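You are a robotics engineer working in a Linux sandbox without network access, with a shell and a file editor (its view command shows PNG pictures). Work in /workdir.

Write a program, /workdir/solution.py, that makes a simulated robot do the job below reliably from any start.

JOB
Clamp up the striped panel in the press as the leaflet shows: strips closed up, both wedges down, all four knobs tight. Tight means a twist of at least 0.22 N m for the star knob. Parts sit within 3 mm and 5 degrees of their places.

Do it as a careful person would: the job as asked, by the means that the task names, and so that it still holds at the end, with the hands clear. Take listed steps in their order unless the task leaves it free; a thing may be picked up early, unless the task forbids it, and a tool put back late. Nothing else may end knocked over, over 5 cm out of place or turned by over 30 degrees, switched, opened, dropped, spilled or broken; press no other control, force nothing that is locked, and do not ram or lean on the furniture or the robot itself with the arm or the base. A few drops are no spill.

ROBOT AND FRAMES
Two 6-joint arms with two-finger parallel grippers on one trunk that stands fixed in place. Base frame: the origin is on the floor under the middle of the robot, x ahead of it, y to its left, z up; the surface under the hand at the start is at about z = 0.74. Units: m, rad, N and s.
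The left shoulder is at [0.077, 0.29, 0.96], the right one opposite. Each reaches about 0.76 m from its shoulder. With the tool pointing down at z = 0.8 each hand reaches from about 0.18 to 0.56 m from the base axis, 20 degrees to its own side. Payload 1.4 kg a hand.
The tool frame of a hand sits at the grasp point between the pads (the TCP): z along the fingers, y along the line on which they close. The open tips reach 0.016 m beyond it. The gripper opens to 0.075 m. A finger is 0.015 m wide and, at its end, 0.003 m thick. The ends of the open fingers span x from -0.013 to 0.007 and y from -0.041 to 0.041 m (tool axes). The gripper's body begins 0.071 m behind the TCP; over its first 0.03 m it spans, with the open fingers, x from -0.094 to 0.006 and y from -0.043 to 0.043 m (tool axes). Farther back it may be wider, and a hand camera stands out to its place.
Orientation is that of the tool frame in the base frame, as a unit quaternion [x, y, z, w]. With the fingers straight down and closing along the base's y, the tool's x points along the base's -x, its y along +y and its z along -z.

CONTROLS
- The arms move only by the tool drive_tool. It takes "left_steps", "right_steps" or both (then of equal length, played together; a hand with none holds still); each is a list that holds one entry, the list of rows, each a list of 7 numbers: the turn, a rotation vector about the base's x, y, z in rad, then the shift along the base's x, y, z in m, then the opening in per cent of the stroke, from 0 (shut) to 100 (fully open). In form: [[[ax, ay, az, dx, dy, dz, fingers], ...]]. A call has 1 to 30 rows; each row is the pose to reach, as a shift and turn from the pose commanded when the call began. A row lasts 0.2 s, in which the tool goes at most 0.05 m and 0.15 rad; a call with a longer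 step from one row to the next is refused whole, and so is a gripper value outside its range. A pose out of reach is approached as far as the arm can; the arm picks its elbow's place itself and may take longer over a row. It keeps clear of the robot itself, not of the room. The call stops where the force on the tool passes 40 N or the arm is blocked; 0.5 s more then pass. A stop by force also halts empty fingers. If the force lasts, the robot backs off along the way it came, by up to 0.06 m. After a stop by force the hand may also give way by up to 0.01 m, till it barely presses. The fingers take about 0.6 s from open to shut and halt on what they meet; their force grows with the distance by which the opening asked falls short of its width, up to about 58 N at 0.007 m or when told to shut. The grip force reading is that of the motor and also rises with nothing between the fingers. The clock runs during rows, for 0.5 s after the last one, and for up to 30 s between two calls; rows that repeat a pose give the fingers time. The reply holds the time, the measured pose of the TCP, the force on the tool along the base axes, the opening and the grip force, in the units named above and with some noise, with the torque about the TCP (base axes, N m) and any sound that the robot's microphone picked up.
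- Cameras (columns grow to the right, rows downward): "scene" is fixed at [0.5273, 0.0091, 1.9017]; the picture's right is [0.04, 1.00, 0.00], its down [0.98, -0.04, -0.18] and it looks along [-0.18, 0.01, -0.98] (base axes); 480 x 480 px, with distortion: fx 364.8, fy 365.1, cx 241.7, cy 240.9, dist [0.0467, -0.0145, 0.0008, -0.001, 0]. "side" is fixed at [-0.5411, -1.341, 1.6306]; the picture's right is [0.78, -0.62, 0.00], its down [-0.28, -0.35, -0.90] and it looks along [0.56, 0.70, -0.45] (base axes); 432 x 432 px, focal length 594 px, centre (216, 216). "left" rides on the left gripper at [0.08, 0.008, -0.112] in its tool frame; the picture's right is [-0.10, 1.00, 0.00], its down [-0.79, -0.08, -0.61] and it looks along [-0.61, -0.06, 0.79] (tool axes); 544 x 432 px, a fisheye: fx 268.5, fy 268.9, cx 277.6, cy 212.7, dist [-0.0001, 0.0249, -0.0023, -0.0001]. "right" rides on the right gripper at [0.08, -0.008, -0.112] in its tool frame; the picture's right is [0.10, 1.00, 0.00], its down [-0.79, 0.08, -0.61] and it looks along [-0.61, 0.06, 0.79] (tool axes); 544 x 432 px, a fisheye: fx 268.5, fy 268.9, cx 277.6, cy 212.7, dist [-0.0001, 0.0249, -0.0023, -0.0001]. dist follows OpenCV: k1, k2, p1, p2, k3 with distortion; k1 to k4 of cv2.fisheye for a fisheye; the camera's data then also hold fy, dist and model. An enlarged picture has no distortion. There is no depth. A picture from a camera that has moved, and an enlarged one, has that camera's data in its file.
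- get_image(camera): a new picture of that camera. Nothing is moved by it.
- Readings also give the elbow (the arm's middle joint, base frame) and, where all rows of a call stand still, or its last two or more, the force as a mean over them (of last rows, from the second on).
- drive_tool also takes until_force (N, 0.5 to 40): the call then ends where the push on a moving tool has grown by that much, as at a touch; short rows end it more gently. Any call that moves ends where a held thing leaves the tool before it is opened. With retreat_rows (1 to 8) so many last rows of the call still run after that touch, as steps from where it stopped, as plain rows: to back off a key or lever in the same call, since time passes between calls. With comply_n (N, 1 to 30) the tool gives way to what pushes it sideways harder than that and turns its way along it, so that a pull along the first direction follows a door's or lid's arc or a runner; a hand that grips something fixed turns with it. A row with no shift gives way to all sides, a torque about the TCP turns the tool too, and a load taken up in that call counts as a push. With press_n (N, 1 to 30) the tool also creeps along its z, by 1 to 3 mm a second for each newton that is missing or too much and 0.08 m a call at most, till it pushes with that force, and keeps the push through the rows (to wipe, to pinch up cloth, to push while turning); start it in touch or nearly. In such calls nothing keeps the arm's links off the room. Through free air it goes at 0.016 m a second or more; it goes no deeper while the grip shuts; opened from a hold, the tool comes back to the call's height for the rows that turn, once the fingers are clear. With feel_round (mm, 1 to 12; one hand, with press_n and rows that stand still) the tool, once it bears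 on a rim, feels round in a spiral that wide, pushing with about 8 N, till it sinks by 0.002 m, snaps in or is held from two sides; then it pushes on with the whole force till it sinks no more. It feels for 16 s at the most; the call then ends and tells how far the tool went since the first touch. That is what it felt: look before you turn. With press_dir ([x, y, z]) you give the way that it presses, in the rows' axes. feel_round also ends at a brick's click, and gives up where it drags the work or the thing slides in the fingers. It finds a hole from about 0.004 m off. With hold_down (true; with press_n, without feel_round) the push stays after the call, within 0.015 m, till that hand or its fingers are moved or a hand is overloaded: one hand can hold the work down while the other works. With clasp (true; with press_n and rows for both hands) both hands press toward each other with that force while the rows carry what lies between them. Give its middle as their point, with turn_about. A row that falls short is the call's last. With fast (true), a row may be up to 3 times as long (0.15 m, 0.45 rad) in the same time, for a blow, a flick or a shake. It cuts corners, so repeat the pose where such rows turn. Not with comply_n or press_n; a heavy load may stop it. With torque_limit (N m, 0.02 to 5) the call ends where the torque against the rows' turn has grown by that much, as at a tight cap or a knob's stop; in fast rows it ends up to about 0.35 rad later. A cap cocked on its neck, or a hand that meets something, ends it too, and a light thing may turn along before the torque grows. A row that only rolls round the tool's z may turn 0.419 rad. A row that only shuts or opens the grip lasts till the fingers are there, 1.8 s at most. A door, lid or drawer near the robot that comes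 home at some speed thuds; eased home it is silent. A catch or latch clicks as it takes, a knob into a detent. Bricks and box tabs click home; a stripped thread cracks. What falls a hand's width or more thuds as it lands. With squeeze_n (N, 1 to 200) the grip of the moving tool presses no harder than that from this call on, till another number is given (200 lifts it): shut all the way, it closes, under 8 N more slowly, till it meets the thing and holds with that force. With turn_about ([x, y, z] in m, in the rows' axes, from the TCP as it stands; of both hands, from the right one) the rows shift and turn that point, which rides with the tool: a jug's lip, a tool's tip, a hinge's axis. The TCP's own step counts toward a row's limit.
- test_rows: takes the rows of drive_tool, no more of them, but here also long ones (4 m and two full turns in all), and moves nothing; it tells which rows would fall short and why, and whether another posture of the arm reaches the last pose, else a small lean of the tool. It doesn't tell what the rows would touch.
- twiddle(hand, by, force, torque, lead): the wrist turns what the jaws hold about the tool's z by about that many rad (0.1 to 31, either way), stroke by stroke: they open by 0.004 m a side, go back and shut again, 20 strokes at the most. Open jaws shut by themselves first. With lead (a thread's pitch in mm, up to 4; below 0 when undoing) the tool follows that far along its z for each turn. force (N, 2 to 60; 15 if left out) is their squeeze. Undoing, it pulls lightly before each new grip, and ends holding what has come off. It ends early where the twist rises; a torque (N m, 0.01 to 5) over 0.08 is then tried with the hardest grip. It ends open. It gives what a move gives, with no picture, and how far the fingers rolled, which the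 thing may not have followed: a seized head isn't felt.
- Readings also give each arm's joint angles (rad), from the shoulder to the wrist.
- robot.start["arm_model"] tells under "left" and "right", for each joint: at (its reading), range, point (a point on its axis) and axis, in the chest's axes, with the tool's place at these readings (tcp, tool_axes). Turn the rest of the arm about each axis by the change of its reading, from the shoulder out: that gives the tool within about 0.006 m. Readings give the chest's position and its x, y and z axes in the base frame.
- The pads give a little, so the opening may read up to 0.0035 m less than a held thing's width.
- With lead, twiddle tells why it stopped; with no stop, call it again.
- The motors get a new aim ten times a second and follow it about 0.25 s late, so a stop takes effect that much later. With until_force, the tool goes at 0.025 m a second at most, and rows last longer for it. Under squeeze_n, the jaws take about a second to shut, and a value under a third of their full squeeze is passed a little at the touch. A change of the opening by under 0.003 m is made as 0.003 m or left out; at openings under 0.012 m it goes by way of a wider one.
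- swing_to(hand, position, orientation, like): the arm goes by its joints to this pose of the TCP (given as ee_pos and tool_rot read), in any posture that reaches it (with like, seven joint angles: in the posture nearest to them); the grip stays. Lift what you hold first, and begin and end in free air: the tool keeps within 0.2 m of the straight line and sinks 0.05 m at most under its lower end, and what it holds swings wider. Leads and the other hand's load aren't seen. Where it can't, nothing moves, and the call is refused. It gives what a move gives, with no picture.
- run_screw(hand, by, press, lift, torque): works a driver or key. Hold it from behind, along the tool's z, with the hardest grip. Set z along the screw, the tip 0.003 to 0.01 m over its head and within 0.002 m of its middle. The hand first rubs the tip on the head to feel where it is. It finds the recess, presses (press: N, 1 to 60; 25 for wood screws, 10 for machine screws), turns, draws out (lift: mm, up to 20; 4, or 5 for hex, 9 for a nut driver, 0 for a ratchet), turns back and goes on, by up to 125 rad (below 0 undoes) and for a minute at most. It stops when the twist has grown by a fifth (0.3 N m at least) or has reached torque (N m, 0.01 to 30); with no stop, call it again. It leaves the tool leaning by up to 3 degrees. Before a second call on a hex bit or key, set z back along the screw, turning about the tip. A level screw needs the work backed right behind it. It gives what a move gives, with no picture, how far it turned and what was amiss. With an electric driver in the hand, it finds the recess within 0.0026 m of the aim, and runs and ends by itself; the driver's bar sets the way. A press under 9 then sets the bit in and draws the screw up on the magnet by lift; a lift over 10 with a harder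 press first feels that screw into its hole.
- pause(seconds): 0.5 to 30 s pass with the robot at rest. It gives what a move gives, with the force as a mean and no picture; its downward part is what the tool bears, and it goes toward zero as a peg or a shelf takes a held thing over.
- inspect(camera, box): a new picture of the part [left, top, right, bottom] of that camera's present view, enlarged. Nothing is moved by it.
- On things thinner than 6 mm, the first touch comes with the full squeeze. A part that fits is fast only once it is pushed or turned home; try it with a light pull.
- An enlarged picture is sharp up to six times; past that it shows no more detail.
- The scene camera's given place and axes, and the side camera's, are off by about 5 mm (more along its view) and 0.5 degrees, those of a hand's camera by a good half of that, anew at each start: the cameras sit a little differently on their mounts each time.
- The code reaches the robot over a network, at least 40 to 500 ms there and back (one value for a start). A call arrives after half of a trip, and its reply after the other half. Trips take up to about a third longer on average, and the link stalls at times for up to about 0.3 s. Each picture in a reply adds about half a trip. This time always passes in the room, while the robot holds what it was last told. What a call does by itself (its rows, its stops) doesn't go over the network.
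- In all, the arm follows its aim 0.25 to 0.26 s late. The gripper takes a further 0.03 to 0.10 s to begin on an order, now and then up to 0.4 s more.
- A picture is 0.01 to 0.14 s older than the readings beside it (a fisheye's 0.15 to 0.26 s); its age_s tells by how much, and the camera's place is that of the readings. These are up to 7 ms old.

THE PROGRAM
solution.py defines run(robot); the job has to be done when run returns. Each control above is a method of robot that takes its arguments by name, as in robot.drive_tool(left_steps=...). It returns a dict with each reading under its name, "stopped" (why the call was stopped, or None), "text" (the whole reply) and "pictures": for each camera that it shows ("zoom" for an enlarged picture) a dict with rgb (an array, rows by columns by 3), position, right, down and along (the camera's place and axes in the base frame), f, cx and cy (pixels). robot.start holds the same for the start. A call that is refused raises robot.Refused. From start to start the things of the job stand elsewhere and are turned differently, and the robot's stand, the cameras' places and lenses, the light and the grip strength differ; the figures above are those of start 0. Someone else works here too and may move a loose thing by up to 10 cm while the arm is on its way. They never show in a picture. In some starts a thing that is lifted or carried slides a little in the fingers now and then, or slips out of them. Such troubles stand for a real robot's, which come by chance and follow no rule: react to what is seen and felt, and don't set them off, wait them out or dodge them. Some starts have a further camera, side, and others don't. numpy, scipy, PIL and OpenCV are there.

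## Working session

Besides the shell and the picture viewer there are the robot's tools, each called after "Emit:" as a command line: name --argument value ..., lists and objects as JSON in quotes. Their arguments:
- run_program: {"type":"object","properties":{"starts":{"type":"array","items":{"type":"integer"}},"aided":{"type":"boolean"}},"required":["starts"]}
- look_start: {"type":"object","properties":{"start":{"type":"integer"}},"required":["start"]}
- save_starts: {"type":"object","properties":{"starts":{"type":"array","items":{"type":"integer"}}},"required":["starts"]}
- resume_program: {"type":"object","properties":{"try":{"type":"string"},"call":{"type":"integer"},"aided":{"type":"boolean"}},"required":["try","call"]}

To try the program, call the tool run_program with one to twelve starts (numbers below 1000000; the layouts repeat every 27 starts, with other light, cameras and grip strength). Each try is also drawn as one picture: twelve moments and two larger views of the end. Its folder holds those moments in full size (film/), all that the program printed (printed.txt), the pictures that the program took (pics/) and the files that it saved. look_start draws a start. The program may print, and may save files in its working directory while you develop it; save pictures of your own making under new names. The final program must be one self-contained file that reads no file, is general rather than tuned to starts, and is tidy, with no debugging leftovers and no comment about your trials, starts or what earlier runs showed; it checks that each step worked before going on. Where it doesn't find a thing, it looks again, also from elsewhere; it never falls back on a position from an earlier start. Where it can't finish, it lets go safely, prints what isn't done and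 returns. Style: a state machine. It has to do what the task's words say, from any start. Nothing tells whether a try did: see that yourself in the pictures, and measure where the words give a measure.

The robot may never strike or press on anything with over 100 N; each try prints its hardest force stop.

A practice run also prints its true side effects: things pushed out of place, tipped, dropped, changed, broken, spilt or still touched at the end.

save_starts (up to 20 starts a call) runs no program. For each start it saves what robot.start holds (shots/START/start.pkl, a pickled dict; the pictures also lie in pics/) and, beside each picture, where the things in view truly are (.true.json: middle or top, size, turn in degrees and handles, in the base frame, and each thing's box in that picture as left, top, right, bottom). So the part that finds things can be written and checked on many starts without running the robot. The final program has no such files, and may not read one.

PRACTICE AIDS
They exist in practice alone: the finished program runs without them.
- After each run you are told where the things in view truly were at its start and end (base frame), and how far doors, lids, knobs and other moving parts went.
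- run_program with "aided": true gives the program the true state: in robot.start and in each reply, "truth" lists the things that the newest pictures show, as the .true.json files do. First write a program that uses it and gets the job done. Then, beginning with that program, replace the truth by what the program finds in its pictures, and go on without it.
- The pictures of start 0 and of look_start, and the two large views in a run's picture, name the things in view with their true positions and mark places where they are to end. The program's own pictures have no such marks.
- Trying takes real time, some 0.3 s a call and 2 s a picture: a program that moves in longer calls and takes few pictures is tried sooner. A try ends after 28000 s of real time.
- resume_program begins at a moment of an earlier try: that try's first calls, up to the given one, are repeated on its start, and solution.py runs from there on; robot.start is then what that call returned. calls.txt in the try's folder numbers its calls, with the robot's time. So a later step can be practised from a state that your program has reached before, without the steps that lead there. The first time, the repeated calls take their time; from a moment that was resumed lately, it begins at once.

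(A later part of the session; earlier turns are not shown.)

```bash
cd /workdir; cat src/h_job.py
```

```text
# ---------------------------------------------------------------- the steps of the job

# From the fence toward the robot: each strip's kind, the width of its top and its turn (a wide ash has its groove at -y).
PANEL = [("wide ash", 0.036, -1), ("narrow walnut", 0.020, -1), ("narrow ash", 0.026, -1), ("wide walnut", 0.028, -1),
         ("narrow ash", 0.026, -1), ("narrow walnut", 0.020, -1), ("wide ash", 0.036, 1)]
STRIP_X = FENCE_X - np.cumsum([width for _, width, _ in PANEL]) + [width / 2 for _, width, _ in PANEL]
PANEL_END_X = FENCE_X - sum(width for _, width, _ in PANEL)
# How far short of its place each strip is left until the wedges go in, and by how much more it may be.
SHORT = [(0.008, 0.004)] * 4 + [(0.007, 0.002), (0.005, 0.0012), (0.0032, 0.0006)]
WEDGE_X, WEDGE_DOWN, WEDGE_SLOPE, WEDGE_PLAY, WEDGE_OPEN = -0.0986, 0.0243, 0.007 / 0.045, 0.0007, 0.044
BLOCK_X, BLOCK_TOP = -0.1085, 0.047
THREAD_START, LEAD = 0.0772, 0.00125 / (2 * np.pi)
KNOB_GRIP, KNOB_OPEN, TURN_STEP = np.array([0, 0, 0.0155]), 0.052, 0.125
FREE_RUN, TIGHT = 34.0, 0.37


class Press(Cell):
    """The things that can be done at the press, each checked through a hand's camera."""

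    def __init__(self, robot):
        super().__init__(robot)
        self.placed = []

    def spare(self, kind):
        """The parts of that kind that may be used next: one that was left lying in the press goes before all others."""
        things = [thing for thing in self.things if thing.kind == kind and thing not in self.placed]
        return [thing for thing in things if thing.off_bench] or things

    def in_press(self, kind):
        return [thing for thing in self.placed if thing.kind.endswith(kind)]

    @staticmethod
    def sits(thing, goal, shift, turn):
        """Whether the thing's top lies that near to where it belongs, along and about the goal's axes."""
        top = Pose(thing.shape.high[2] * Z)
        off = top.twist_to(goal.inv @ thing.pose @ top)
        note("SITS", thing.kind, np.round(off * 1e3, 1).tolist())  #D
        return np.all(np.abs(off) <= np.r_[shift, turn])

    def accept(self, thing, goal, shift, turn):
        if not self.sits(thing, goal, shift, turn):
            raise Trouble(f"the {thing.kind} does not sit right")
        self.placed.append(thing)

    def calibrate(self, hand):
        """Find the fingers in the camera's picture, then look at the press from three sides."""
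        hand.find_fingers()
        for heading, lean, x, y in ((-0.5, 0.3, -0.03, 0.06), (0.3, 0.6, 0.0, 0.0), (-1.4, 0.45, -0.07, 0.05)):
            pose = pad_pose(self.press.pose((x, y * hand.side, 0.16)), heading * hand.side, lean)
            if hand.solve(pose) is not None:
                self.travel(hand, pose)
                self.look(hand)

    def misplaced(self):
        """Look over the finished work from both sides, and name the parts that are off their places."""
        press, off = self.press.pose, set()
        for hand in self.handiest():
            stands = (pad_pose(press((x, 0.07 * hand.side, 0.13)), -0.5 * hand.side, lean) for x in (-0.06, -0.09) for lean in (0.45, 0.3, 0.6))
            tool = next((tool for tool in stands if self.reaches(hand, tool)), None)
            if tool is None:
                continue
            self.travel(hand, tool)
            wedge = self.in_press("wedge")[hand.side > 0]
            with suppress(Trouble):
                self.sight_wedge(hand, wedge, 0.002)
            if not self.sits(wedge, self.wedge_place(hand.side), [0.003, 0.003, 0.004], [0.09] * 3):
                off.add(wedge.kind)
            off |= {thing.kind for thing, item in self.look(hand)[1].items() if thing in self.placed and item.seen > 50 and item.agree < 0.3}
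        return sorted(off)

    # ---- strips

    def lay_strip(self, k):
        """Lay the strip on the runners, short of its place: its near end goes in first, against the side rail."""
        kind, _, way = PANEL[k]
        x = min(STRIP_X[k] - (0.017 if k == len(PANEL) - 1 else 0.025), -0.04)
        hand, goal = self.fetch(self.spare(kind), self.press.pose @ Pose.flat(x, 0, RUNNER_TOP, way * np.pi / 2))
        strip = hand.held
        near = unit(((goal @ hand.grasp.inv).R[:, 0]) * [1, 1, 0])
        dipped = goal.nudged(np.r_[0.002 * Z, 0.07 * np.cross(Z, near)], goal.p + 0.068 * near)
        above = dipped.shifted(0.022 * Z - 0.004 * near)
        for push in (0.003, 0.005, 0.007):
            self.hover(hand, above)
            poses = [dipped.shifted(-0.004 * near), dipped.shifted(push * near), dipped.shifted(push * near), goal.shifted(push * near)]
            hand.move(*[pose @ hand.grasp.inv for pose in poses], step=0.004, learn=0)
            if (hand.tool @ hand.grasp).p[2] < goal.p[2] + 0.008:
                break
            note("RELAY")  #D
            hand.move(above @ hand.grasp.inv, learn=0)
        else:
            raise Trouble("a strip does not go down between the rails")
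        self.release(hand, 0.006)
        strip.pose = goal
        self.rise(hand, 0.04)
        self.measure(hand, strip, lying(0.002, 0.01))
        self.accept(strip, goal, [0.008, 0.01, 0.003], [0.12, 0.03, 0.08])

    def get_behind(self, k):
        """Bring both fingertips over the runners behind the strip; gives the hand, its pose there and with the strip home."""
        strip, press = self.placed[k], self.press.pose
        point = np.array([STRIP_X[k] - PANEL[k][1] / 2 - 0.012, 0, RUNNER_TOP + 0.0135])
        stands = ((hand, press @ pad_pose(point, 0, lean)) for lean in (0.35, 0.5, 0.62) for hand in self.handiest())
        hand, home = next(((hand, home) for hand, home in stands if self.reaches(hand, home.shifted(0.01 * X))), (None, None))
        if hand is None:
            raise Trouble("no hand reaches the fence")
        back = STRIP_X[k] - strip.shape.high[1] - press.inv(strip.pose(strip.shape.corners))[:, 0].min()
        start = home.shifted(-(max(back, 0) + 0.008) * press.R[:, 0])
        hand.opening = 0.05
        self.travel(hand, start.shifted(0.03 * Z))
        return hand, start, home

    def strip_place(self, k, short=0.0):
        press = self.press.pose
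        return press @ Pose.flat(STRIP_X[k] - short, 0, RUNNER_TOP, np.sign(wrap(self.placed[k].pose.yaw - press.yaw)) * np.pi / 2)

    def sight_strips(self, hand, k, short):
        """Measure the strip, which should lie about that far short of its place and have pushed on those ahead."""
        for j, strip in enumerate(self.placed[:k + 1]):
            strip.pose = self.strip_place(j, short if j == k else min(short, self.slack(j).mean()))
        self.measure(hand, strip, lying(0.003, 0.01))
        note("strip", k, "short", short * 1e3, "slack", self.slack(k) * 1e3, np.array([self.slack(j).mean() for j in range(k)]) * 1e3)  #D
        return self.slack(k)

    def close_strip(self, k):
        """Push the strip onto those ahead in short strokes; the panel's last way to the fence is left to the wedges."""
        hand, start, home = self.get_behind(k)
        self.measure(hand, self.placed[k], loose(0.0015, [0.02, 0.015, 0.01]))
        if not self.sits(self.placed[k], self.strip_place(k, self.slack(k).mean()), [0.004, 0.003, 0.0035], [0.15, 0.025, 0.08]):
            return False
        hand.move(start)
        ahead, (short, leeway) = self.press.pose.R[:, 0], SHORT[k]
        aim, drag = home.shifted(-(short + 0.0035) * ahead), 0.2 * sum(strip.weight for strip in self.placed[:k])
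        for _ in range(12):
            hand.move(aim, step=0.006, force=np.r_[drag * ahead, 0, 0, 0], learn=0)
            felt = max((home.p - hand.tool.p) @ ahead, 0)
            hand.move(aim.shifted(-0.012 * ahead), step=0.012, learn=0)
            right, left = self.sight_strips(hand, k, felt)
            if max(right, left) < short + leeway:
                break
            skew_by = np.clip((right - left) / (2 * SLOT_Y), -0.015, 0.015)
            aim = aim.nudged(0.8 * np.r_[max((right + left) / 2 - short, 0) * ahead, skew_by * Z], aim(PAD))
        self.rise(hand, 0.04)
        return self.sight_strips(hand, k, (right + left) / 2).max() < short + leeway + 0.001

    def slack(self, k):
        """How far the strip lies short of its place, at the right and at the left wedge."""
        ends = self.press.pose.inv(self.placed[k].pose(np.outer([-1, 1], SLOT_Y * X)))
        return STRIP_X[k] - ends[np.argsort(ends[:, 1]), 0]

    # ---- wedges

    def wedge_place(self, side, above=0.0):
        """A wedge's pose against its block, that far above its place."""
        return self.press.pose @ Pose((WEDGE_X - WEDGE_SLOPE * above, side * SLOT_Y, WEDGE_DOWN + above))

    def wedge_height(self, wedge):
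        return wedge.pose(wedge.shape.high * Z)[2] - wedge.shape.high[2] - BENCH - WEDGE_DOWN

    def sight_wedge(self, hand, wedge, doubt):
        """Measure how far the wedge stands above its place."""
        spread = loose([0.0002, 0.001, doubt], [0.015, 0.003, 0.004])
        spread[:3, 2] -= WEDGE_SLOPE * doubt * self.press.pose.R[:, 0]
        self.measure(hand, wedge, spread, hand.box_round(wedge.middle, 180))
        return self.wedge_height(wedge)

    def set_wedge(self, side):
        """Hang the wedge's thin end into its slot and lower it along the block: if it fell, it would drive itself too deep."""
        def slack():
            return np.clip(self.slack(len(PANEL) - 1)[int(side > 0)], 0.0015, 0.0036)

        hand, _ = self.fetch(self.spare("wedge"), self.wedge_place(side, 0.005))
        wedge = hand.held
        entry = self.press.pose @ Pose(((BLOCK_X + PANEL_END_X - slack()) / 2 - 0.0035, side * SLOT_Y, PANEL_TOP + 0.004))
        self.hover(hand, entry.shifted(0.012 * Z), CLOSE)
        drift = np.zeros(3)
        for attempt in range(10):
            aim = entry.shifted(-drift)
            if attempt:
                hand.move(aim.shifted(0.012 * Z) @ hand.grasp.inv, step=0.006, learn=0)
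            hand.move(aim @ hand.grasp.inv, step=0.004, learn=0)
            self.look(hand, zoom=CLOSE)
            miss = ((hand.tool @ hand.grasp).p - entry.p) * [1, 1, 0]
            drift += 0.6 * miss
            note("  wedge miss", miss * 1e3, (hand.tool @ hand.grasp).twist_to(entry)[2:] * 1e3, "SLACK", self.slack(6) * 1e3)  #D
            if np.abs(miss).max() < 0.0008 + 0.0002 * attempt:
                aim = aim.shifted(-0.014 * Z)
                hand.move(aim @ hand.grasp.inv, step=0.004, learn=0)
                self.look(hand, zoom=CLOSE)
                note("  wedge in", self.press.pose.inv((hand.tool @ hand.grasp).p) * 1e3, "SLACK", self.slack(6) * 1e3)  #D
                if (hand.tool @ hand.grasp).p[2] < BENCH + BLOCK_TOP - 0.003:
                    break
        else:
            raise Trouble("a wedge does not enter its slot")
        seat = self.wedge_place(side, (slack() - WEDGE_PLAY) / WEDGE_SLOPE)
        rest = seat((-0.0006, 0, 0)) - (hand.tool @ hand.grasp).p
        if rest[2] < -0.001:
            hand.move(aim.shifted(rest * [1, 0.7, 1]) @ hand.grasp.inv, step=0.003, learn=0)
        note("  wedge low", (seat.inv @ hand.tool @ hand.grasp).p * 1e3, "SLACK", self.slack(6) * 1e3)  #D
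        self.release(hand, 0.008)
        wedge.pose, wedge.settled = seat, True
        for attempt in range(4):
            self.rise(hand, 0.025)
            place = self.wedge_place(side, self.sight_wedge(hand, wedge, 0.004))
            note("  wedge stands", self.wedge_height(wedge) * 1e3, "SLACK", self.slack(6) * 1e3)  #D
            if self.sits(wedge, place, [0.003, 0.0015, 0.003], [0.055, 0.1, 0.06]) or attempt == 3:
                break
            hand = self.straighten(wedge, place)
            wedge.pose = place
        self.accept(wedge, place, [0.003, 0.003, 0.003], [0.08, 0.1, 0.08])

    def straighten(self, wedge, place):
        """Shut the fingers on a loose wedge's flanks, which brings it into line with them, and let go; gives the hand."""
        stands = ((hand, place @ pad_pose(0.042 * Z, 0, lean)) for hand in self.handiest() for lean in LEANS[:6])
        hand, tool = next(((hand, tool) for hand, tool in stands
                           if self.reaches(hand, tool) and self.clearance(tool, WEDGE_OPEN, ignore=[wedge]) > 0.001), (None, None))
        if hand is None:
            raise Trouble("no hand can straighten a wedge")
        hand.opening = WEDGE_OPEN
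        self.travel(hand, tool.shifted(0.022 * Z))
        self.look(hand)
        hand.move(tool.shifted(0.008 * Z))
        hand.arrive(tool, tool.shifted(0.008 * Z))
        hand.set_opening(0)
        hand.set_opening(WEDGE_OPEN)
        return hand

    def tap_wedge(self, wedge, height):
        """Tap the wedge down with the fingertips, a little deeper each time, until it stands no higher than that."""
        top = wedge.pose((0.001, 0, 0.045))
        poses = [Pose(top, tool_axes(heading, lean)) @ Pose((0, 0, -0.0155)) for lean in (0.45, 0.3, 0.15, 0) for heading in (0, -0.4, 0.4)]
        hand, tool = next(((hand, tool) for tool in poses for hand in self.handiest()
                           if self.reaches(hand, tool) and hand.can_push(tool, np.r_[-15 * Z, 0, 0, 0])), (None, None))
        if hand is None:
            raise Trouble("no hand can tap a wedge")
        hand.opening = 0.016
        self.travel(hand, tool.shifted(0.016 * Z))
        first = now = self.sight_wedge(hand, wedge, 0.003)
        depth = -0.001
        while now > height:
            if depth > first - now + 0.04:
                raise Trouble("a wedge does not go down")
            hand.move(tool.shifted(-depth * Z), tool.shifted(-depth * Z), tool.shifted((0.016 + now - first) * Z), step=0.008, learn=0)
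            before, now = now, self.sight_wedge(hand, wedge, 0.0015)
            note("  tap", depth * 1e3, "->", now * 1e3, self.press.pose.inv(wedge.pose.p)[:2] * 1e3)  #D
            depth += np.clip(0.3 * now, 0.0007, 0.002) * (1 if before - now < 0.002 else 0.5)
        self.rise(hand, 0.02)

    def settle_panel(self):
        """With the wedges down, the strips lie at their places for good."""
        for k, strip in enumerate(self.placed[:len(PANEL)]):
            strip.pose, strip.settled = self.strip_place(k, 0.0007), True

    # ---- bars and knobs

    def slip_over_studs(self, hand, on_top, holes):
        """Lower the held thing's holes over the studs; if it stays on top, lift it and try a little to one side."""
        def sunk():
            return (on_top(holes) - (hand.tool @ hand.grasp)(holes))[:, 2].min()

        self.hover(hand, on_top.shifted(0.012 * Z), CLOSE)
        drift = np.zeros(3)
        for attempt in range(16):
            wanted = on_top.shifted(min(attempt // 2, 5) * 0.0002 * RANDOM.normal(size=3) * [1, 1, 0])
            aim = wanted.shifted(-drift)
            hand.move(*[aim.shifted(h * Z) @ hand.grasp.inv for h in (0.004, -0.009)], step=0.003, learn=0)
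            drift += 0.35 * ((hand.tool @ hand.grasp).p - wanted.p) * [1, 1, 0]
            note("  sunk", sunk() * 1e3, hand.force)  #D
            if sunk() > 0.0035:
                self.look(hand, zoom=CLOSE)
                note("  seen", sunk() * 1e3)  #D
                if sunk() > 0.004:
                    return
            hand.move(aim.shifted(0.012 * Z) @ hand.grasp.inv, step=0.004, learn=0)
            self.look(hand, zoom=CLOSE)
        raise Trouble(f"the {hand.held.kind} does not go over the stud")

    def set_bar(self, side):
        hand, goal = self.fetch(self.spare("bar"), self.press.pose @ Pose.flat(0, side * STUD_Y, PANEL_TOP))
        bar = hand.held
        self.slip_over_studs(hand, goal.shifted((STUD_TOP - PANEL_TOP) * Z), np.outer([-1, 1], STUD_X * X))
        hand.move(goal.shifted(0.003 * Z) @ hand.grasp.inv, step=0.004, learn=0)
        self.release(hand, 0.008)
        bar.pose = goal
        self.rise(hand, 0.04)
        self.measure(hand, bar, loose([0.001, 0.001, 0.003], [0.02, 0.02, 0.005]))
        self.accept(bar, goal, [0.004, 0.003, 0.005], [0.1, 0.04, 0.03])
        bar.pose, bar.settled = goal, True

    def start_knob(self, stud):
        hand, goal = self.fetch(self.spare("knob"), self.press.pose @ Pose(stud + THREAD_START * Z))
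        knob = hand.held
        self.slip_over_studs(hand, goal.shifted((STUD_TOP - THREAD_START) * Z), np.zeros((1, 3)))
        hand.follow([hand.q], learn=0)
        self.release(hand, 0.012)
        knob.pose = Pose.flat(*goal.p, knob.pose.yaw)
        self.rise(hand, 0.03)
        self.measure(hand, knob, loose([0.0007, 0.0007, 0.002], [0.02, 0.02, 0.3]), CLOSE)
        self.accept(knob, Pose.flat(*goal.p, knob.pose.yaw), [0.003, 0.003, 0.0035], [0.12, 0.12, 1])
        knob.pose, knob.stud, knob.settled = Pose.flat(*goal.p, knob.pose.yaw), goal.p, True

    def widest_stroke(self, knob):
        """The hand, its lean and its longest clockwise run of headings round the knob."""
        point = np.r_[knob.stud[:2], BENCH + BAR_TOP] + KNOB_GRIP

        def elbow(hand, tool):
            """The elbow's bend at that pose, or 0 where the hand does not fit."""
            q = hand.solve(tool, 0.03)
            fits = (q is not None and hand.solve(tool.shifted(0.02 * Z), 0.02) is not None and hand.trunk_gap(q) > 0.008
                    and self.clearance(tool, KNOB_OPEN, ignore=[knob], beyond=0.006) > 0.004)
            return q[2] if fits else 0

        options = []
        for hand in self.hands:
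            headings = bearing(hand.side, point) + np.arange(15, -16, -1) * TURN_STEP
            for lean in LEANS:
                bends = np.array([elbow(hand, pad_pose(point, heading, lean)) for heading in headings])
                for least, worth in ((0.75, 1), (0.6, 0.65), (0.45, 0.3)):
                    ends = np.flatnonzero(np.diff(np.r_[0, bends > least, 0])).reshape(-1, 2)
                    worth *= (1 - 0.4 * abs(lean)) * (1 - 0.1 * hand.parked)
                    options += [((b - a - 1) * worth, hand, lean, headings[a:b]) for a, b in ends if b - a > 2]
        if not options:
            raise Trouble("no hand can turn a knob")
        note("STROKES", [(round(o[0], 1), o[1].name, o[2], len(o[3])) for o in sorted(options, key=lambda o: -o[0])[:2]])  #D
        return max(options, key=lambda option: option[0])[1:]

    def sight_knob(self, hand, knob, tool):
        """Look at the knob from over the tool's pose; gives how much higher it stands than its turns have brought it."""
        counted = knob.pose = Pose.flat(*knob.stud[:2], max(knob.stud[2] - knob.turned * LEAD, BENCH + BAR_TOP), knob.pose.yaw)
        for height in (0.02, 0.035):
            self.travel(hand, self.raised(hand, tool, height) or tool.shifted(0.02 * Z))
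            if self.look(hand, {knob: np.diag([0, 0, 0.0015, 0, 0, 0.3])[:, [2, 5]]}, CLOSE)[1][knob].found:
                break
        behind = knob.pose.p[2] - counted.p[2]
        note("knob turned", knob.turned, "seen higher by", behind * 1e3, height)  #D
        knob.pose = Pose.flat(*counted.p, knob.pose.yaw)
        return behind

    def twist_knob(self, hand, knob, tools):
        """Turn the gripped knob through the tool's poses and give the twist, in N m, that is felt at the end."""
        path, before = [hand.solve(tool, -0.04) for tool in tools], hand.tool
        try:
            hand.follow(path + path[-1:] * 3, force=np.r_[-2 * Z, 0, 0, 0], ramp=min(len(path), 2), learn=0)
        finally:
            turned = -np.unwrap([0] + [before.twist_to(tool)[5] for tool in tools[:-1] + [hand.tool]])[-1]
            knob.turned, knob.pose = knob.turned + turned, knob.pose.nudged(np.r_[0, 0, 0, 0, 0, -turned])
            knob.pose.p[2] = max(knob.stud[2] - knob.turned * LEAD, BENCH + BAR_TOP)
        return (hand.moment + np.cross(hand.tool.p - knob.pose.p, hand.force))[2]

    def screw(self, knob, until=np.inf):
        """Turn the knob in strokes until it has made that many rad or is tight; small steps near its seat."""
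        hand, lean, headings = self.widest_stroke(knob)

        def tools(headings):
            return [pad_pose(knob.pose(KNOB_GRIP), heading, lean) for heading in headings]

        def swing(first, last):
            run = headings[min(first, last):max(first, last) + 1][::1 if last > first else -1]
            path = [hand.solve(tool, -0.04) for tool in tools(run)]
            hand.follow(path + path[-1:] * 3, learn=0)

        at, tight, hand.opening = len(headings) // 2, 0, KNOB_OPEN
        middle, = tools([headings[at]])
        self.sight_knob(hand, knob, middle)
        hand.move(middle.shifted(0.008 * Z), step=0.005)
        hand.arrive(middle, middle.shifted(0.008 * Z))
        while knob.turned < min(until, 2 * FREE_RUN) and tight < 2:
            swing(at, 0)
            hand.set_opening(0)
            if abs(hand.width - KNOB_WIDTH + 0.0015) > 0.005:
                raise Trouble("the fingers missed a knob")
            at = 0
            while at + 1 < len(headings) and knob.turned < until and tight < 2:
                free = (FREE_RUN - knob.turned) / TURN_STEP if knob.twist < 0.15 else 0
                steps = int(max(free + 1, 3 if knob.twist < 0.15 else 2 if knob.twist < TIGHT else 1))
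                felt = self.twist_knob(hand, knob, tools(headings[at + 1:at + 1 + steps]))
                if free > 0:
                    knob.drag.append(felt)
                at, knob.twist = min(at + steps, len(headings) - 1), felt - np.clip(np.median(knob.drag), 0, 0.15)
                tight = tight + 1 + (knob.twist >= 1.5 * TIGHT) if knob.twist >= TIGHT else 0
                note("  twist", round(knob.turned, 2), round(felt, 2), round(knob.twist, 2), hand.force)  #D
            hand.set_opening(KNOB_OPEN)
        swing(at, len(headings) // 2)
        behind = self.sight_knob(hand, knob, tools([headings[len(headings) // 2]])[0])
        if behind > 0.003:
            knob.turned = max(knob.turned - behind / LEAD, 0)
            raise Trouble("a knob does not come down")
        return tight >= 2
```

```bash
cd /workdir; cat src/k_run.py
```

```text
# ---------------------------------------------------------------- the state machine

class State(Enum):
    SURVEY = auto()
    CALIBRATE = auto()
    SEARCH = auto()
    LAY_STRIP = auto()
    CLOSE_STRIP = auto()
    SET_WEDGE = auto()
    DRIVE_WEDGES = auto()
    SET_BAR = auto()
    START_KNOB = auto()
    RUN_DOWN = auto()
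    TIGHTEN = auto()
    CHECK = auto()
    RECOVER = auto()
    GIVE_UP = auto()
    END = auto()


STUDS = [np.array([e * STUD_X, s * STUD_Y, 0]) for e in (1, -1) for s in (-1, 1)]
ORDER = [kind for kind, _, _ in PANEL] + ["wedge"] * 2 + ["bar"] * 2 + ["knob"] * 4
# After so many troubles in a row the job is given up; after so many misses a part counts as lost.
PATIENCE, LOST = 10, 2


class Job(Press):
    def __init__(self, robot):
        super().__init__(robot)
        self.uncalibrated, self.closed, self.driven, self.tight = list(self.hands), 0, False, []
        self.troubles, self.last_seen = [], {}

    def steps_left(self):
        """The states whose work is not yet done, in their order, each with what is lacking."""
        strips, knobs = len(self.in_press("ash") + self.in_press("walnut")), self.in_press("knob")
        steps = [(self.uncalibrated, State.CALIBRATE, "finding the hands"),
                 (self.closed < strips, State.CLOSE_STRIP, "closing up the strips"),
                 (len(knobs) < 4 and not self.spare(ORDER[len(self.placed)]), State.SEARCH, "finding the next part"),
                 (strips < len(PANEL), State.LAY_STRIP, "laying the strips"),
                 (len(self.in_press("wedge")) < 2, State.SET_WEDGE, "setting the wedges"),
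                 (not self.driven, State.DRIVE_WEDGES, "pushing the wedges down"),
                 (len(self.in_press("bar")) < 2, State.SET_BAR, "laying the bars"),
                 (len(knobs) < 4, State.START_KNOB, "putting on the knobs"),
                 (any(knob.turned < FREE_RUN and knob.twist < TIGHT for knob in knobs), State.RUN_DOWN, "running the knobs down"),
                 (len(self.tight) < 8, State.TIGHTEN, "tightening the knobs"),
                 (True, State.CHECK, "the last check")]
        return {state: work for due, state, work in steps if due}

    def on_survey(self):
        for hand in self.hands:
            if self.press is None:
                hand.park()
            self.retire(hand)
        if self.press is None:
            self.press = self.survey.find_press()
        else:
            self.survey.photograph(self.press)
        loose_before = [thing for thing in self.things if thing.weight and thing not in self.placed]
        self.survey.doubted += [thing.place for thing in loose_before if thing.misses or thing.examined]
        kept = self.placed + [thing for thing in loose_before if thing.off_bench and thing.misses < LOST]
        self.things = [self.press] + kept + self.survey.find_loose(self.press, kept)
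        for thing in loose_before:
            thing.examined = False
            if all(other.kind != thing.kind or np.linalg.norm(other.place - thing.place) > 0.02 for other in self.things):
                self.last_seen[thing.kind] = thing.place
        note("SURVEY", [(t.kind, round(getattr(t, "quality", 0), 1)) for t in self.things if t not in kept])  #D
        note("MISSING", [kind for kind in COUNT if sum(thing.kind == kind for thing in self.things) < COUNT[kind]], "TOPPLED" * any(t.weight and t.toppled for t in self.things))  #D

    def on_search(self):
        """Look again for the part that is needed next: from above, and then through the hands."""
        kind = ORDER[len(self.placed)]
        self.on_survey()
        if not self.spare(kind):
            self.search(kind, self.last_seen.get(kind, self.press.pose.p))

    def on_calibrate(self):
        self.calibrate(self.uncalibrated[0])
        self.uncalibrated.pop(0)

    def on_lay_strip(self):
        self.lay_strip(self.closed)

    def on_close_strip(self):
        if not self.close_strip(self.closed):
            self.placed.pop()
            raise Trouble("a strip does not close up")
        self.closed += 1

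    def on_set_wedge(self):
        self.set_wedge((-1, 1)[len(self.in_press("wedge"))])

    def on_drive_wedges(self):
        for height in (0.005, 0.001):
            for wedge in self.in_press("wedge"):
                if self.wedge_height(wedge) > height:
                    self.tap_wedge(wedge, height)
        self.settle_panel()
        self.driven = True

    def on_set_bar(self):
        self.set_bar((-1, 1)[len(self.in_press("bar"))])

    def on_start_knob(self):
        self.start_knob(STUDS[len(self.in_press("knob"))])

    def on_run_down(self):
        self.screw(next(knob for knob in self.in_press("knob")[::-1] if knob.turned < FREE_RUN and knob.twist < TIGHT), FREE_RUN)

    def on_tighten(self):
        """Go round the knobs twice, since each one shifts the load on its partner."""
        knob = self.in_press("knob")[len(self.tight) % 4]
        if not self.screw(knob):
            raise Trouble("a knob does not get tight")
        self.tight.append(knob)

    def on_check(self):
        off = self.misplaced()
        for hand in self.hands:
            self.retire(hand)
        twists = ", ".join(f"{knob.twist:.2f}" for knob in self.in_press("knob"))
        print("not done: out of place is a " + " and a ".join(off) if off else f"done: strips closed up, wedges down, knobs tight at {twists} N m")
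        return State.END

    def let_go(self):
        """Put down what is still held, and free the fingers."""
        for hand in self.hands:
            if hand.held and hand.width > EMPTY:
                self.rise(hand, BENCH + 0.12 - hand.tool.p[2])
                self.put_aside(hand)
            if hand.held:
                hand.held.misses, hand.held = LOST, None
            if hand.opening < hand.width:
                hand.set_opening(hand.width + 0.012)

    def on_recover(self):
        print(f"recovering: {self.troubles[-1]}")
        self.let_go()
        return State.SURVEY

    def on_give_up(self):
        print(f"not done: {', '.join(self.steps_left().values())} ({self.troubles[-1]})")
        self.let_go()
        for hand in self.hands:
            self.retire(hand)
        return State.END

    def run(self, state=State.SURVEY):
        while state is not State.END:
            note("STATE", state.name, getattr(self.robot, "n", 0), getattr(self.robot, "last", {}).get("clock"))  #D
            DEV.hook(self, state)  #D
            try:
                before, after = state, getattr(self, "on_" + state.name.lower())()
                state = after or next(iter(self.steps_left()))
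                if before not in (State.SURVEY, State.SEARCH, State.RECOVER):
                    self.troubles = []
            except Trouble as trouble:
                note("TROUBLE", trouble)  #D
                self.troubles.append(trouble)
                if state is State.GIVE_UP:
                    return
                state = State.RECOVER if len(self.troubles) < PATIENCE else State.GIVE_UP


def run(robot):
    Job(robot).run()
```

```bash
cd /workdir; sed -n 1,360p src/f_cell.py
```

```text
# ---------------------------------------------------------------- picking and carrying

PAD = np.array([0, 0, 0.008])
LEANS = (0.15, 0.3, 0.0, 0.45, -0.15, 0.6, 0.72, -0.3, 0.84, 0.93, 0.99, 1.05, 1.11, 1.15, 1.19, 1.22)
BACK_LEANS = (-0.45, -0.6)
TILTS = (0, 0.14, -0.14, 0.28, -0.28, 0.42, -0.42)
KNOB_WIDTH, PINCH, EMPTY = 0.035, 0.023, 0.012
MEASURED = {"press", *WEIGHT}
SLIP = loose([0.002, 0.0005, 0.002], [0.02, 0.04, 0.012])
# How much wider than the thing the fingers open, the gap that the hand keeps from all else, and what that costs.
TAKING = [(0.016, 0.003, 0), (0.011, 0.0025, 2.5), (0.008, 0.0012, 4)]
BRUSHING = [(0.008, -0.0006, 8), (0.008, -0.002, 30)]
LEAVING = [(0.007, 0.002, 0), (0.003, 0.001, 2)]
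# By how much a new grip has to be handier at the goal for it to be worth setting the thing down on the way.
DETOUR = 4
CLOSE = [190, 90, 370, 270]
# How a long part may lie on top of another thing: its turn, and the height of its lowest point.
ASLANT = [(0 * X, STRIP_HEIGHT)] + [(way * turn, 0) for turn in (0.45 * X, 0.07 * Y, 0.15 * Y, 0.25 * Y) for way in (1, -1)]
# A long part that is rolled this far off its edge falls flat; one with a tongue may stay leaning on that.
TIPPING, ON_TONGUE = 0.87, 0.51
# From this cost on a hold is too cramped to trust; the opening of the fingers that shove a part instead.
CRAMPED, SHOVING = 8, 0.004


def likeness(kind, rest):
    """How many turns about the vertical leave the part alike."""
    return 1 if rest.tilt > 0 else {"knob": 24, "wedge": 1, "wide ash": 1}.get(kind, 2)


def pad_pose(point, heading, lean):
    """The tool's pose that puts the middle of the fingertips at the point."""
    R = tool_axes(heading, lean)
    return Pose(point - R @ PAD, R)


class Grip:
    """A way to hold a thing in that rest: the tool's poses in its frame, one for each turn that leaves the thing alike.

    A rough grip serves only to bring the thing to a handier spot.
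    """

    def __init__(self, kind, rest, point, heading, lean, cost, rough=False):
        self.tools = [rest.inv @ turn @ pad_pose(np.array(point), heading, lean) for turn in all_round((0, 0, 0), [Pose()], likeness(kind, rest))]
        self.cost, self.rough = cost + 0.5 * (LEANS + BACK_LEANS).index(lean), rough
        self.lean = lean  #D
        self.width = KNOB_WIDTH if kind == "knob" and rest.tilt == 0 else np.ptp(SHAPES[kind].corners @ self.tools[0].R[:, 1])


def short(by, heading, height):
    """The point at that height which a hand with that heading reaches so far before the middle."""
    return -by * np.cos(heading), -by * np.sin(heading), height


def upright_grips(kind):
    if kind == "knob":
        holds = [((0, 0, 0.0145), 0, 0), (short(0.003, 0, 0.017), 0, 10, True), (short(0.006, 0, 0.018), 0, 20, True)]
    elif kind == "wedge":
        holds = [((0, 0, 0.042), k * np.pi / 2, 9 * (k % 2)) for k in range(4)]
        holds += [(short(by, heading, height), heading, cost + 20 * abs(wrap(heading, np.pi / 2)), True) for heading in np.arange(64) * np.pi / 32
                  for by, height, cost in ((0, 0.043, 12), (0.004, 0.043, 16), (0.008, 0.044, 20), (0, 0.048, 28), (0.006, 0.048, 30), (0.009, 0.049, 36))]
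    else:
        end, headings = SHAPES[kind].high[0], (0, np.pi)[:3 - likeness(kind, Pose())]
        holds = [(short(end - by, heading, 0.012), heading, cost) for heading in headings for by, cost in ((0.087, 0), (0.069, 1.5), (0.051, 4))]
        holds += [(short(by * end, heading, height), heading, 10 + 8 * abs(by) + cost, True)
                  for heading in headings for by in (0.9, 0.75, 0, -0.3, -0.6, -0.75, -0.9) for height, cost in ((0.012, 0), (0.018, 8))]
    return [Grip(kind, Pose(), point, heading, lean, *terms) for point, heading, *terms in holds for lean in LEANS]


def squared(tool, rest, width):
    """The tool's pose on a wedge in that rest once the jaws are that far apart: they turn it square unless they hold its corners."""
    level, misfits = rest @ tool, np.abs(np.ptp(rest(SHAPES["wedge"].corners)[:, :2], axis=0) - 0.001 - width)
    jaws = np.arctan2(level.R[1, 1], level.R[0, 1]) - np.pi / 2 * misfits.argmin()
    return rest.inv @ Pose.flat(0, 0, 0, -wrap(jaws, np.pi) * (misfits.min() < 0.004)) @ level


def edge_grips(kind, rest):
    """A long part on its edge is held by its top, which leaves room to lean it over."""
    end, top = SHAPES[kind].high[:2] * [1, 2]
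    return [Grip(kind, rest, (by * end, 0, top - 0.003), heading, lean, 8 * by ** 2 + 10 * rough, rough)
            for heading in (0, np.pi) for by in np.arange(-3, 4) * 0.3 for lean in LEANS[:8] for rough in (False, True)]


def toppled_grips(kind, rest):
    """A grip is rough unless its jaws close along the line that the part has tipped over and its lean allows tipping it back."""
    top = rest(SHAPES[kind].skin)[:, 2].max()
    grips = [Grip(kind, rest, (0, 0, height), way * np.pi / 2, lean, 5, True) for way, lean, height in product((1, -1), LEANS, (0.014, 0.019))]
    grips += [Grip(kind, rest, short(by, heading, top - below), heading, lean, cost + 20 * abs(wrap(heading, np.pi / 2)), True)
              for heading in np.arange(32) * np.pi / 16 for lean in LEANS[5:] if lean > 0
              for by, below, cost in ((0, 0.008, 16), (0, 0.003, 20), (0.007, 0.003, 28), (0.004, -0.001, 36))]
    for cost, height in enumerate((0.0155,) if kind == "knob" else (0.039, 0.0225, 0.006)):
        point = rest(height * Z)
        for way, lean, above in product((1, -1), LEANS + BACK_LEANS, (0, 0.004)):
            rough = not min(BACK_LEANS) <= lean + way * min(rest.tilt, np.pi / 2) <= max(LEANS)
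            grips.append(Grip(kind, rest, (*point[:2], max(point[2], 0.012) + above), np.arccos(way), lean, cost + 500 * above, rough))
    return grips


def grips_for(kind, rest):
    grips = upright_grips(kind) if rest.tilt == 0 else toppled_grips(kind, rest) if kind in TOPPLED else edge_grips(kind, rest)
    return sorted(grips, key=lambda grip: grip.cost)


GRIPS = {kind: {rest: grips_for(kind, rest) for rest in RESTS[kind]} for kind in WEIGHT}


class Hold:
    """A grip as a hand can apply it to a thing at one pose: the tool's pose on the thing, and the one it comes in with."""

    def __init__(self, hand, grip, pose, tool, taking, opening, cost):
        self.hand, self.grip, self.pose, self.tool, self.taking, self.opening = hand, grip, pose, tool, taking, opening
        self.cost, self.total = cost, cost + grip.cost


class Cell:
    """The bench with what is known to be on it, and the two hands that work there."""

    def __init__(self, robot):
        self.robot = robot
        self.hands = [Hand(robot, name) for name in SIDE]
        self.survey, self.things, self.press, self.wary = Survey(robot), [], None, True

    def lying_about(self):
        return [thing for thing in self.things if all(thing is not hand.held for hand in self.hands)]

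    def handiest(self):
        return sorted(self.hands, key=lambda hand: hand.parked)

    # ---- looking through a hand

    def look(self, hand, doubts=None, zoom=None, strict=True):
        """Match a picture from the hand to the things; correct their places, the grasp and the arm's errors.

        The things named in the doubts, and the held one, are searched for more widely if they fit poorly.
        A picture that fits poorly as a whole corrects nothing; in a strict look the held thing has to be seen.
        """
        hand.settle()
        views = [hand.picture()] + ([hand.picture(zoom)] if zoom else [])
        camera, spread = hand.camera_spread()
        tool, doubts = hand.tool, dict(doubts or {})
        items = {thing: Item(thing.shape, thing.pose, doubts.get(thing, thing.doubt), measured=thing.kind in MEASURED)
                 for thing in self.lying_about() if np.linalg.norm(thing.middle - camera.p) < 0.28 + thing.shape.radius}
        if hand.held:
            pose = tool @ hand.grasp
            slip = np.block([[tool.R, skew(tool(PAD) - pose.p) @ tool.R], [np.zeros((3, 3)), tool.R]])
            doubts[hand.held] = slip @ hand.slip
            items[hand.held] = Item(hand.held.shape, pose, doubts[hand.held], rides=True)
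        fingers = Item(hand_shape(hand.width), tool, rides=True, measured=False)
        match = Match(views, camera, spread, [*items.values(), fingers]).search()
        for thing, doubt in doubts.items():
            if items[thing].seen > 10:
                self.reconsider(match, thing, items[thing], doubt)
        note("look", hand.name, "agree", match.agree, "cam", camera.twist_to(match.camera) * 1e3, [(t.kind, round(i.seen), round(float(i.agree), 2), round(float(i.firm), 2)) for t, i in items.items() if i.seen > 10])  #D
        DEV.show(match)  #D
        fits = sum(item.seen * (item.agree - 0.45) for item in items.values() if not item.rides and item.seen > 10) >= 0
        if fits:
            hand.learn(match)
        for thing, item in items.items():
            item.found = item.seen > 10 and item.agree > 0.45 and (fits or item.rides)
            if item.found and item.rides:
                note("  grasp change", hand.grasp.twist_to(tool.inv @ item.pose) * 1e3)  #D
                hand.grasp = tool.inv @ item.pose
            elif item.found and (thing in doubts or not thing.settled):
                thing.pose, thing.sighted = item.pose, thing.sighted or item.seen > 50
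        if hand.held and (hand.width < EMPTY or strict and not (fits and items[hand.held].found)):
            raise Trouble(f"the {hand.held.kind} is not seen in the fingers")
        return match, items

    def reconsider(self, match, thing, item, doubt):
        """Try other poses for a thing that fits poorly or may have fallen: farther off, in another rest, or aslant."""
        margin = 0.03 if thing.toppled else 0.12
        if thing.kind in TOPPLED and not thing.examined and (thing.toppled or item.quality < 0.6):
            note("  any rest", thing.kind, item.agree, item.firm)  #D
            match.retry(item, all_round(thing.place, RESTS[thing.kind]), lying(0.004, 0.25), margin)
        if item.agree < 0.55 or item.firm < 0.25 and not (item.rides and thing.kind == "wedge"):
            note("  retry", thing.kind, item.agree, item.firm)  #D
            widest = doubt[:, np.linalg.norm(doubt[:3], axis=0).argmax()]
            match.retry(item, [item.start.nudged(k * widest) for k in (0, -2, 2)], doubt * (5 if item.rides else 2))
        if thing.kind not in TOPPLED and item.firm < 0.25:
            match.slide(item, doubt)
        if thing.kind not in TOPPLED and not item.rides and np.abs(self.press.pose.inv(thing.middle)[:2]).max() > 0.1:
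            level = Pose.flat(*thing.middle[:2], BENCH, thing.pose.yaw)
            axes = np.kron(np.eye(2), level.R)
            if thing.toppled or item.quality < 0.6:
                note("  on edge?", thing.kind, item.agree, item.firm)  #D
                match.retry(item, [level @ rest for rest in RESTS[thing.kind]], lying(0.005, 0.02), margin)
                note("   ->", item.agree, item.firm, item.pose.tilt)  #D
            if item.quality < 0.6 and "walnut" in thing.kind:
                leaning = [level @ grounded(thing.shape, rot((np.pi / 2 + way * ON_TONGUE) * X)) for way in (1, -1)]
                match.retry(item, leaning, axes @ loose([0.007, 0.007, 0.001], [0.04, 0.003, 0.02]), 0.12)
                note("   leaning ->", item.agree, item.firm, item.pose.tilt)  #D
            if item.quality < 0.55:
                aslant = [level @ grounded(thing.shape, rot(turn)).shifted(up * Z) for turn, up in ASLANT]
                match.retry(item, aslant, axes @ loose(0.004, [0.15, 0.03, 0.02]), 0.15)
                note("   aslant ->", item.agree, item.firm, level.twist_to(item.pose) * 1e3)  #D

    def measure(self, hand, thing, doubt, zoom=None):
        """Look for the thing through the hand and correct its pose."""
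        match, items = self.look(hand, {thing: doubt}, zoom)
        if not items[thing].found:
            thing.misses += 1
            raise Trouble(f"the {thing.kind} is not where it was expected")
        return match, items

    def view(self, place, height):
        """Bring a hand with open fingers to where its camera looks down on the place; gives that hand, if one can."""
        for lean, back in ((0.15, 0), (0.45, 0.02), (0.72, 0.05), (0.93, 0.08), (1.05, 0.12)):
            for hand, aside in product(sorted(self.hands, key=lambda hand: -hand.side * place[1]), (0, 0.4, -0.4)):
                heading = bearing(hand.side, place) + aside
                tool = pad_pose(place + height * Z - back * rot(heading * Z)[:, 0], heading, lean)
                if self.reaches(hand, tool) and self.clearance(tool, STROKE) > 0.015:
                    hand.opening = STROKE
                    self.travel(hand, tool)
                    return hand
        return None

    def sight(self, thing, doubt):
        """Examine a thing from above, where nothing hides it."""
        hand = self.view(thing.place, 0.11)
        if hand is None:
            thing.misses += 1
            raise Trouble(f"no hand can look at a {thing.kind}")
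        self.measure(hand, thing, lying(doubt, 0.003 / thing.shape.radius), hand.box_round(thing.middle, 150))
        thing.examined = True

    def search(self, kind, near):
        """Look over the bench through the hands, from that point outward, for a part that the scene camera misses."""
        shape, places = SHAPES[kind], self.press.pose(np.array([[x, y, 0] for x in (-0.1, 0.1) for y in np.arange(-0.48, 0.5, 0.16)]))
        for place in sorted(places, key=lambda place: np.linalg.norm(place - near)):
            hand = self.view(place, 0.17)
            if hand is None:
                continue
            match, items = self.look(hand)
            rivals, known = [], [thing for thing in self.things if thing.kind != "stranger"]
            covers = [items[thing] for thing in known if thing in items] + match.items[-1:]
            for level in (0, RUNNER_TOP, PANEL_TOP):
                points = place + grid(0.13, 0.1, 0.003) + level * Z
                inside, borne = (np.any([thing.holds(points + h * Z) for thing in known], 0) for h in (0.005, -0.005))
                shifts = points[~inside & (borne | (level == 0))] - place
                for rest in RESTS[kind] if len(shifts) else ():
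                    pose = sweep(match.views[0], match.camera, shape, all_round(place, [rest], int(1000 * shape.radius)), shifts)
                    for slide in [0] if kind in TOPPLED else np.arange(-4, 5) * 0.01:
                        rivals.append(Item(shape, pose @ Pose(slide * X), lying(0.003, 0.003 / shape.radius)))
                        others = [Item(item.shape, item.frame @ item.local, measured=False) for item in covers]
                        Match(match.views, match.camera, FIXED, [rivals[-1]] + others).search(2, 480)
                        rivals[-1].quality > 0.5 and note("  search", level, round(rest.tilt, 1), rivals[-1].pose.p * 1e3, rivals[-1].seen, rivals[-1].agree, rivals[-1].firm)  #D
            rivals = [item for item in rivals if all(thing.gap(shape, item.pose, 0.01) > 0.003 for thing in known if thing.kind == "leaflet")]
            best = max(rivals, key=lambda item: item.quality * min(item.seen / 40, 1), default=None)
            if best and best.seen > 25 and best.agree > 0.7 and best.quality > 0.55 and self.confirm(Thing(kind, best.pose)):
                return
        raise Trouble(f"a {kind} is not to be found")

    def confirm(self, thing):
        """Count the thing among the known ones, in place of any stranger there, if a second look shows it too."""
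        before = self.things
        self.things = [other for other in before if other.kind != "stranger" or not other.holds(thing.pose(thing.shape.skin)).any()] + [thing]
        try:
            self.sight(thing, 0.003)
        except Trouble:
            self.things = before
        return thing in self.things

    # ---- keeping clear

    @staticmethod
    def bodies(tool, width, held, grasp):
        return [(hand_shape(round(width, 3)), tool)] + ([(held.shape, tool @ grasp)] if held else [])

    def clearance(self, tool, width, held=None, grasp=None, ignore=(), beyond=0.02):
        """The least gap from the hand, and from what it holds, to the bench and the things on it."""
        bodies = self.bodies(tool, width, held, grasp)
        things = [thing for thing in self.lying_about() if thing is not held and thing not in ignore]
        gaps = [thing.gap(shape, pose, beyond) for shape, pose in bodies for thing in things]
        return min([beyond] + gaps + [pose(shape.corners)[:, 2].min() - BENCH for shape, pose in bodies])

    def raised(self, hand, pose, height):
        """The pose lifted by the height, and drawn toward the shoulder if the arm needs that."""
        inward = unit((shoulder(hand.side) - pose.p) * [1, 1, 0])
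        for back in (0, 0.1, 0.3, 0.6, 1.0):
            above = pose.shifted(height * (Z + back * inward))
            if hand.solve(above, -0.02) is not None:
                return above
        return None

    def route(self, hand, goal):
        """Joint angles up, across and down to the goal: well clear of everything, but for its two ends."""
        start, width = hand.tool, hand.width if hand.held else hand.opening

        def gaps(q):
            return self.clearance(hand.tool_at(q), width, hand.held, hand.grasp), hand.trunk_gap(q, hand.held, hand.grasp)

        def safe(q):
            tool = hand.tool_at(q)
            away = min(np.linalg.norm((tool.p - end.p)[:2]) + 0.1 * np.linalg.norm(end.twist_to(tool)[3:]) for end in (start, goal))
            lowest = min(pose(shape.corners)[:, 2].min() for shape, pose in self.bodies(tool, width, hand.held, hand.grasp))
            gap, trunk = gaps(q)
            return gap >= min(0.018, needed + 0.15 * away) and trunk >= needed and lowest - BENCH >= min(0.052, away)

        needed = min(0.012, 0.7 * min(gaps(hand.solve(goal, -0.04))))
        for brush, height in product((0, 0.005), (0, 0.03, 0.06, 0.09, 0.12, 0.16, 0.2, 0.25)):
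            least, level = min(0.001, min(gaps(hand.q)) - 0.001) - brush, min(start.p[2], goal.p[2]) + height
            over_start = self.raised(hand, start, max(level - start.p[2], 0))
            over_goal = self.raised(hand, goal, max(level - goal.p[2], 0.012))
            if over_start is None or over_goal is None:
                continue
            up, down = hand.line(start, [over_start], 0.025), hand.line(over_goal, [goal], 0.012)
            if up is None or down is None:
                continue
            a, b = up[-1], hand.solve(over_goal, -0.04)
            n = int(max(np.abs(b - a).max() / 0.11, np.linalg.norm(over_goal.p - over_start.p) / 0.03)) + 1
            across = [a + (b - a) * k / (2 * n) for k in range(2 * n + 1)]
            if all(map(safe, across)) and all(min(gaps(q)) > least for q in up[1:] + down):
                return up + across[2::2] + down
        note("NO WAY", gaps(hand.q), gaps(hand.solve(goal, -0.04)), hand.q, hand.solve(goal, -0.04), over_start is None, over_goal is None)  #D
        raise Trouble(f"no clear way for the {hand.name} arm")

    def travel(self, hand, goal):
        for other in self.hands:
            if other is not hand:
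                self.retire(other)
        if hand.solve(goal, -0.04) is None:
            raise Trouble(f"the {hand.name} arm cannot reach")
        hand.follow(self.route(hand, goal))
        if np.linalg.norm(hand.tool.p - goal.p) > 0.015:
            note("ANCHOR")  #D
            hand.anchor(forward(hand.side, hand.aim))

    def rise(self, hand, height, **options):
        above = self.raised(hand, hand.tool, height)
        if above is not None and height > 0:
            hand.move(above, **{"step": 0.012, **options})

    def retire(self, hand):
        """Lift the hand clear of everything and park it."""
        if not hand.parked:
            try:
                hand.follow(self.route(hand, hand.tool_at(inverse(hand.side, hand.rest))))
            except Trouble:
                self.rise(hand, BENCH + 0.17 - hand.tool.p[2], step=0.03)
            hand.park()

    # ---- grasping

    def reaches(self, hand, tool):
        """Whether the hand can come straight down to this pose."""
        low = hand.solve(tool, 0.02)
        high = None if low is None else hand.solve(tool.shifted(0.035 * Z), 0.0)
        return high is not None and min(hand.trunk_gap(low), hand.trunk_gap(high)) > 0.004

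    def find_hold(self, hand, thing, pose, grip, taking):
        """The handiest way for the hand to take the thing at that pose with this grip, or to leave it there."""
        fits = LEAVING if not taking else TAKING + BRUSHING if grip.rough else TAKING
        for tilt in TILTS[:7 if grip.rough else 5] if taking and thing.kind not in TOPPLED else (0,):
            tilted = [tool.nudged(np.r_[0.014 * abs(tilt) * Z, tilt * np.cross(tool.R[:, 1], Z)], tool(PAD)) for tool in grip.tools]
            rooms = [joint_room(hand.solve(pose @ tool)) for tool in tilted]
            for k in np.argsort(rooms)[::-1]:
                tool = pose @ tilted[k]
                if rooms[k] > 0.02 and self.reaches(hand, tool):
                    for spare, margin, cost in fits:
```

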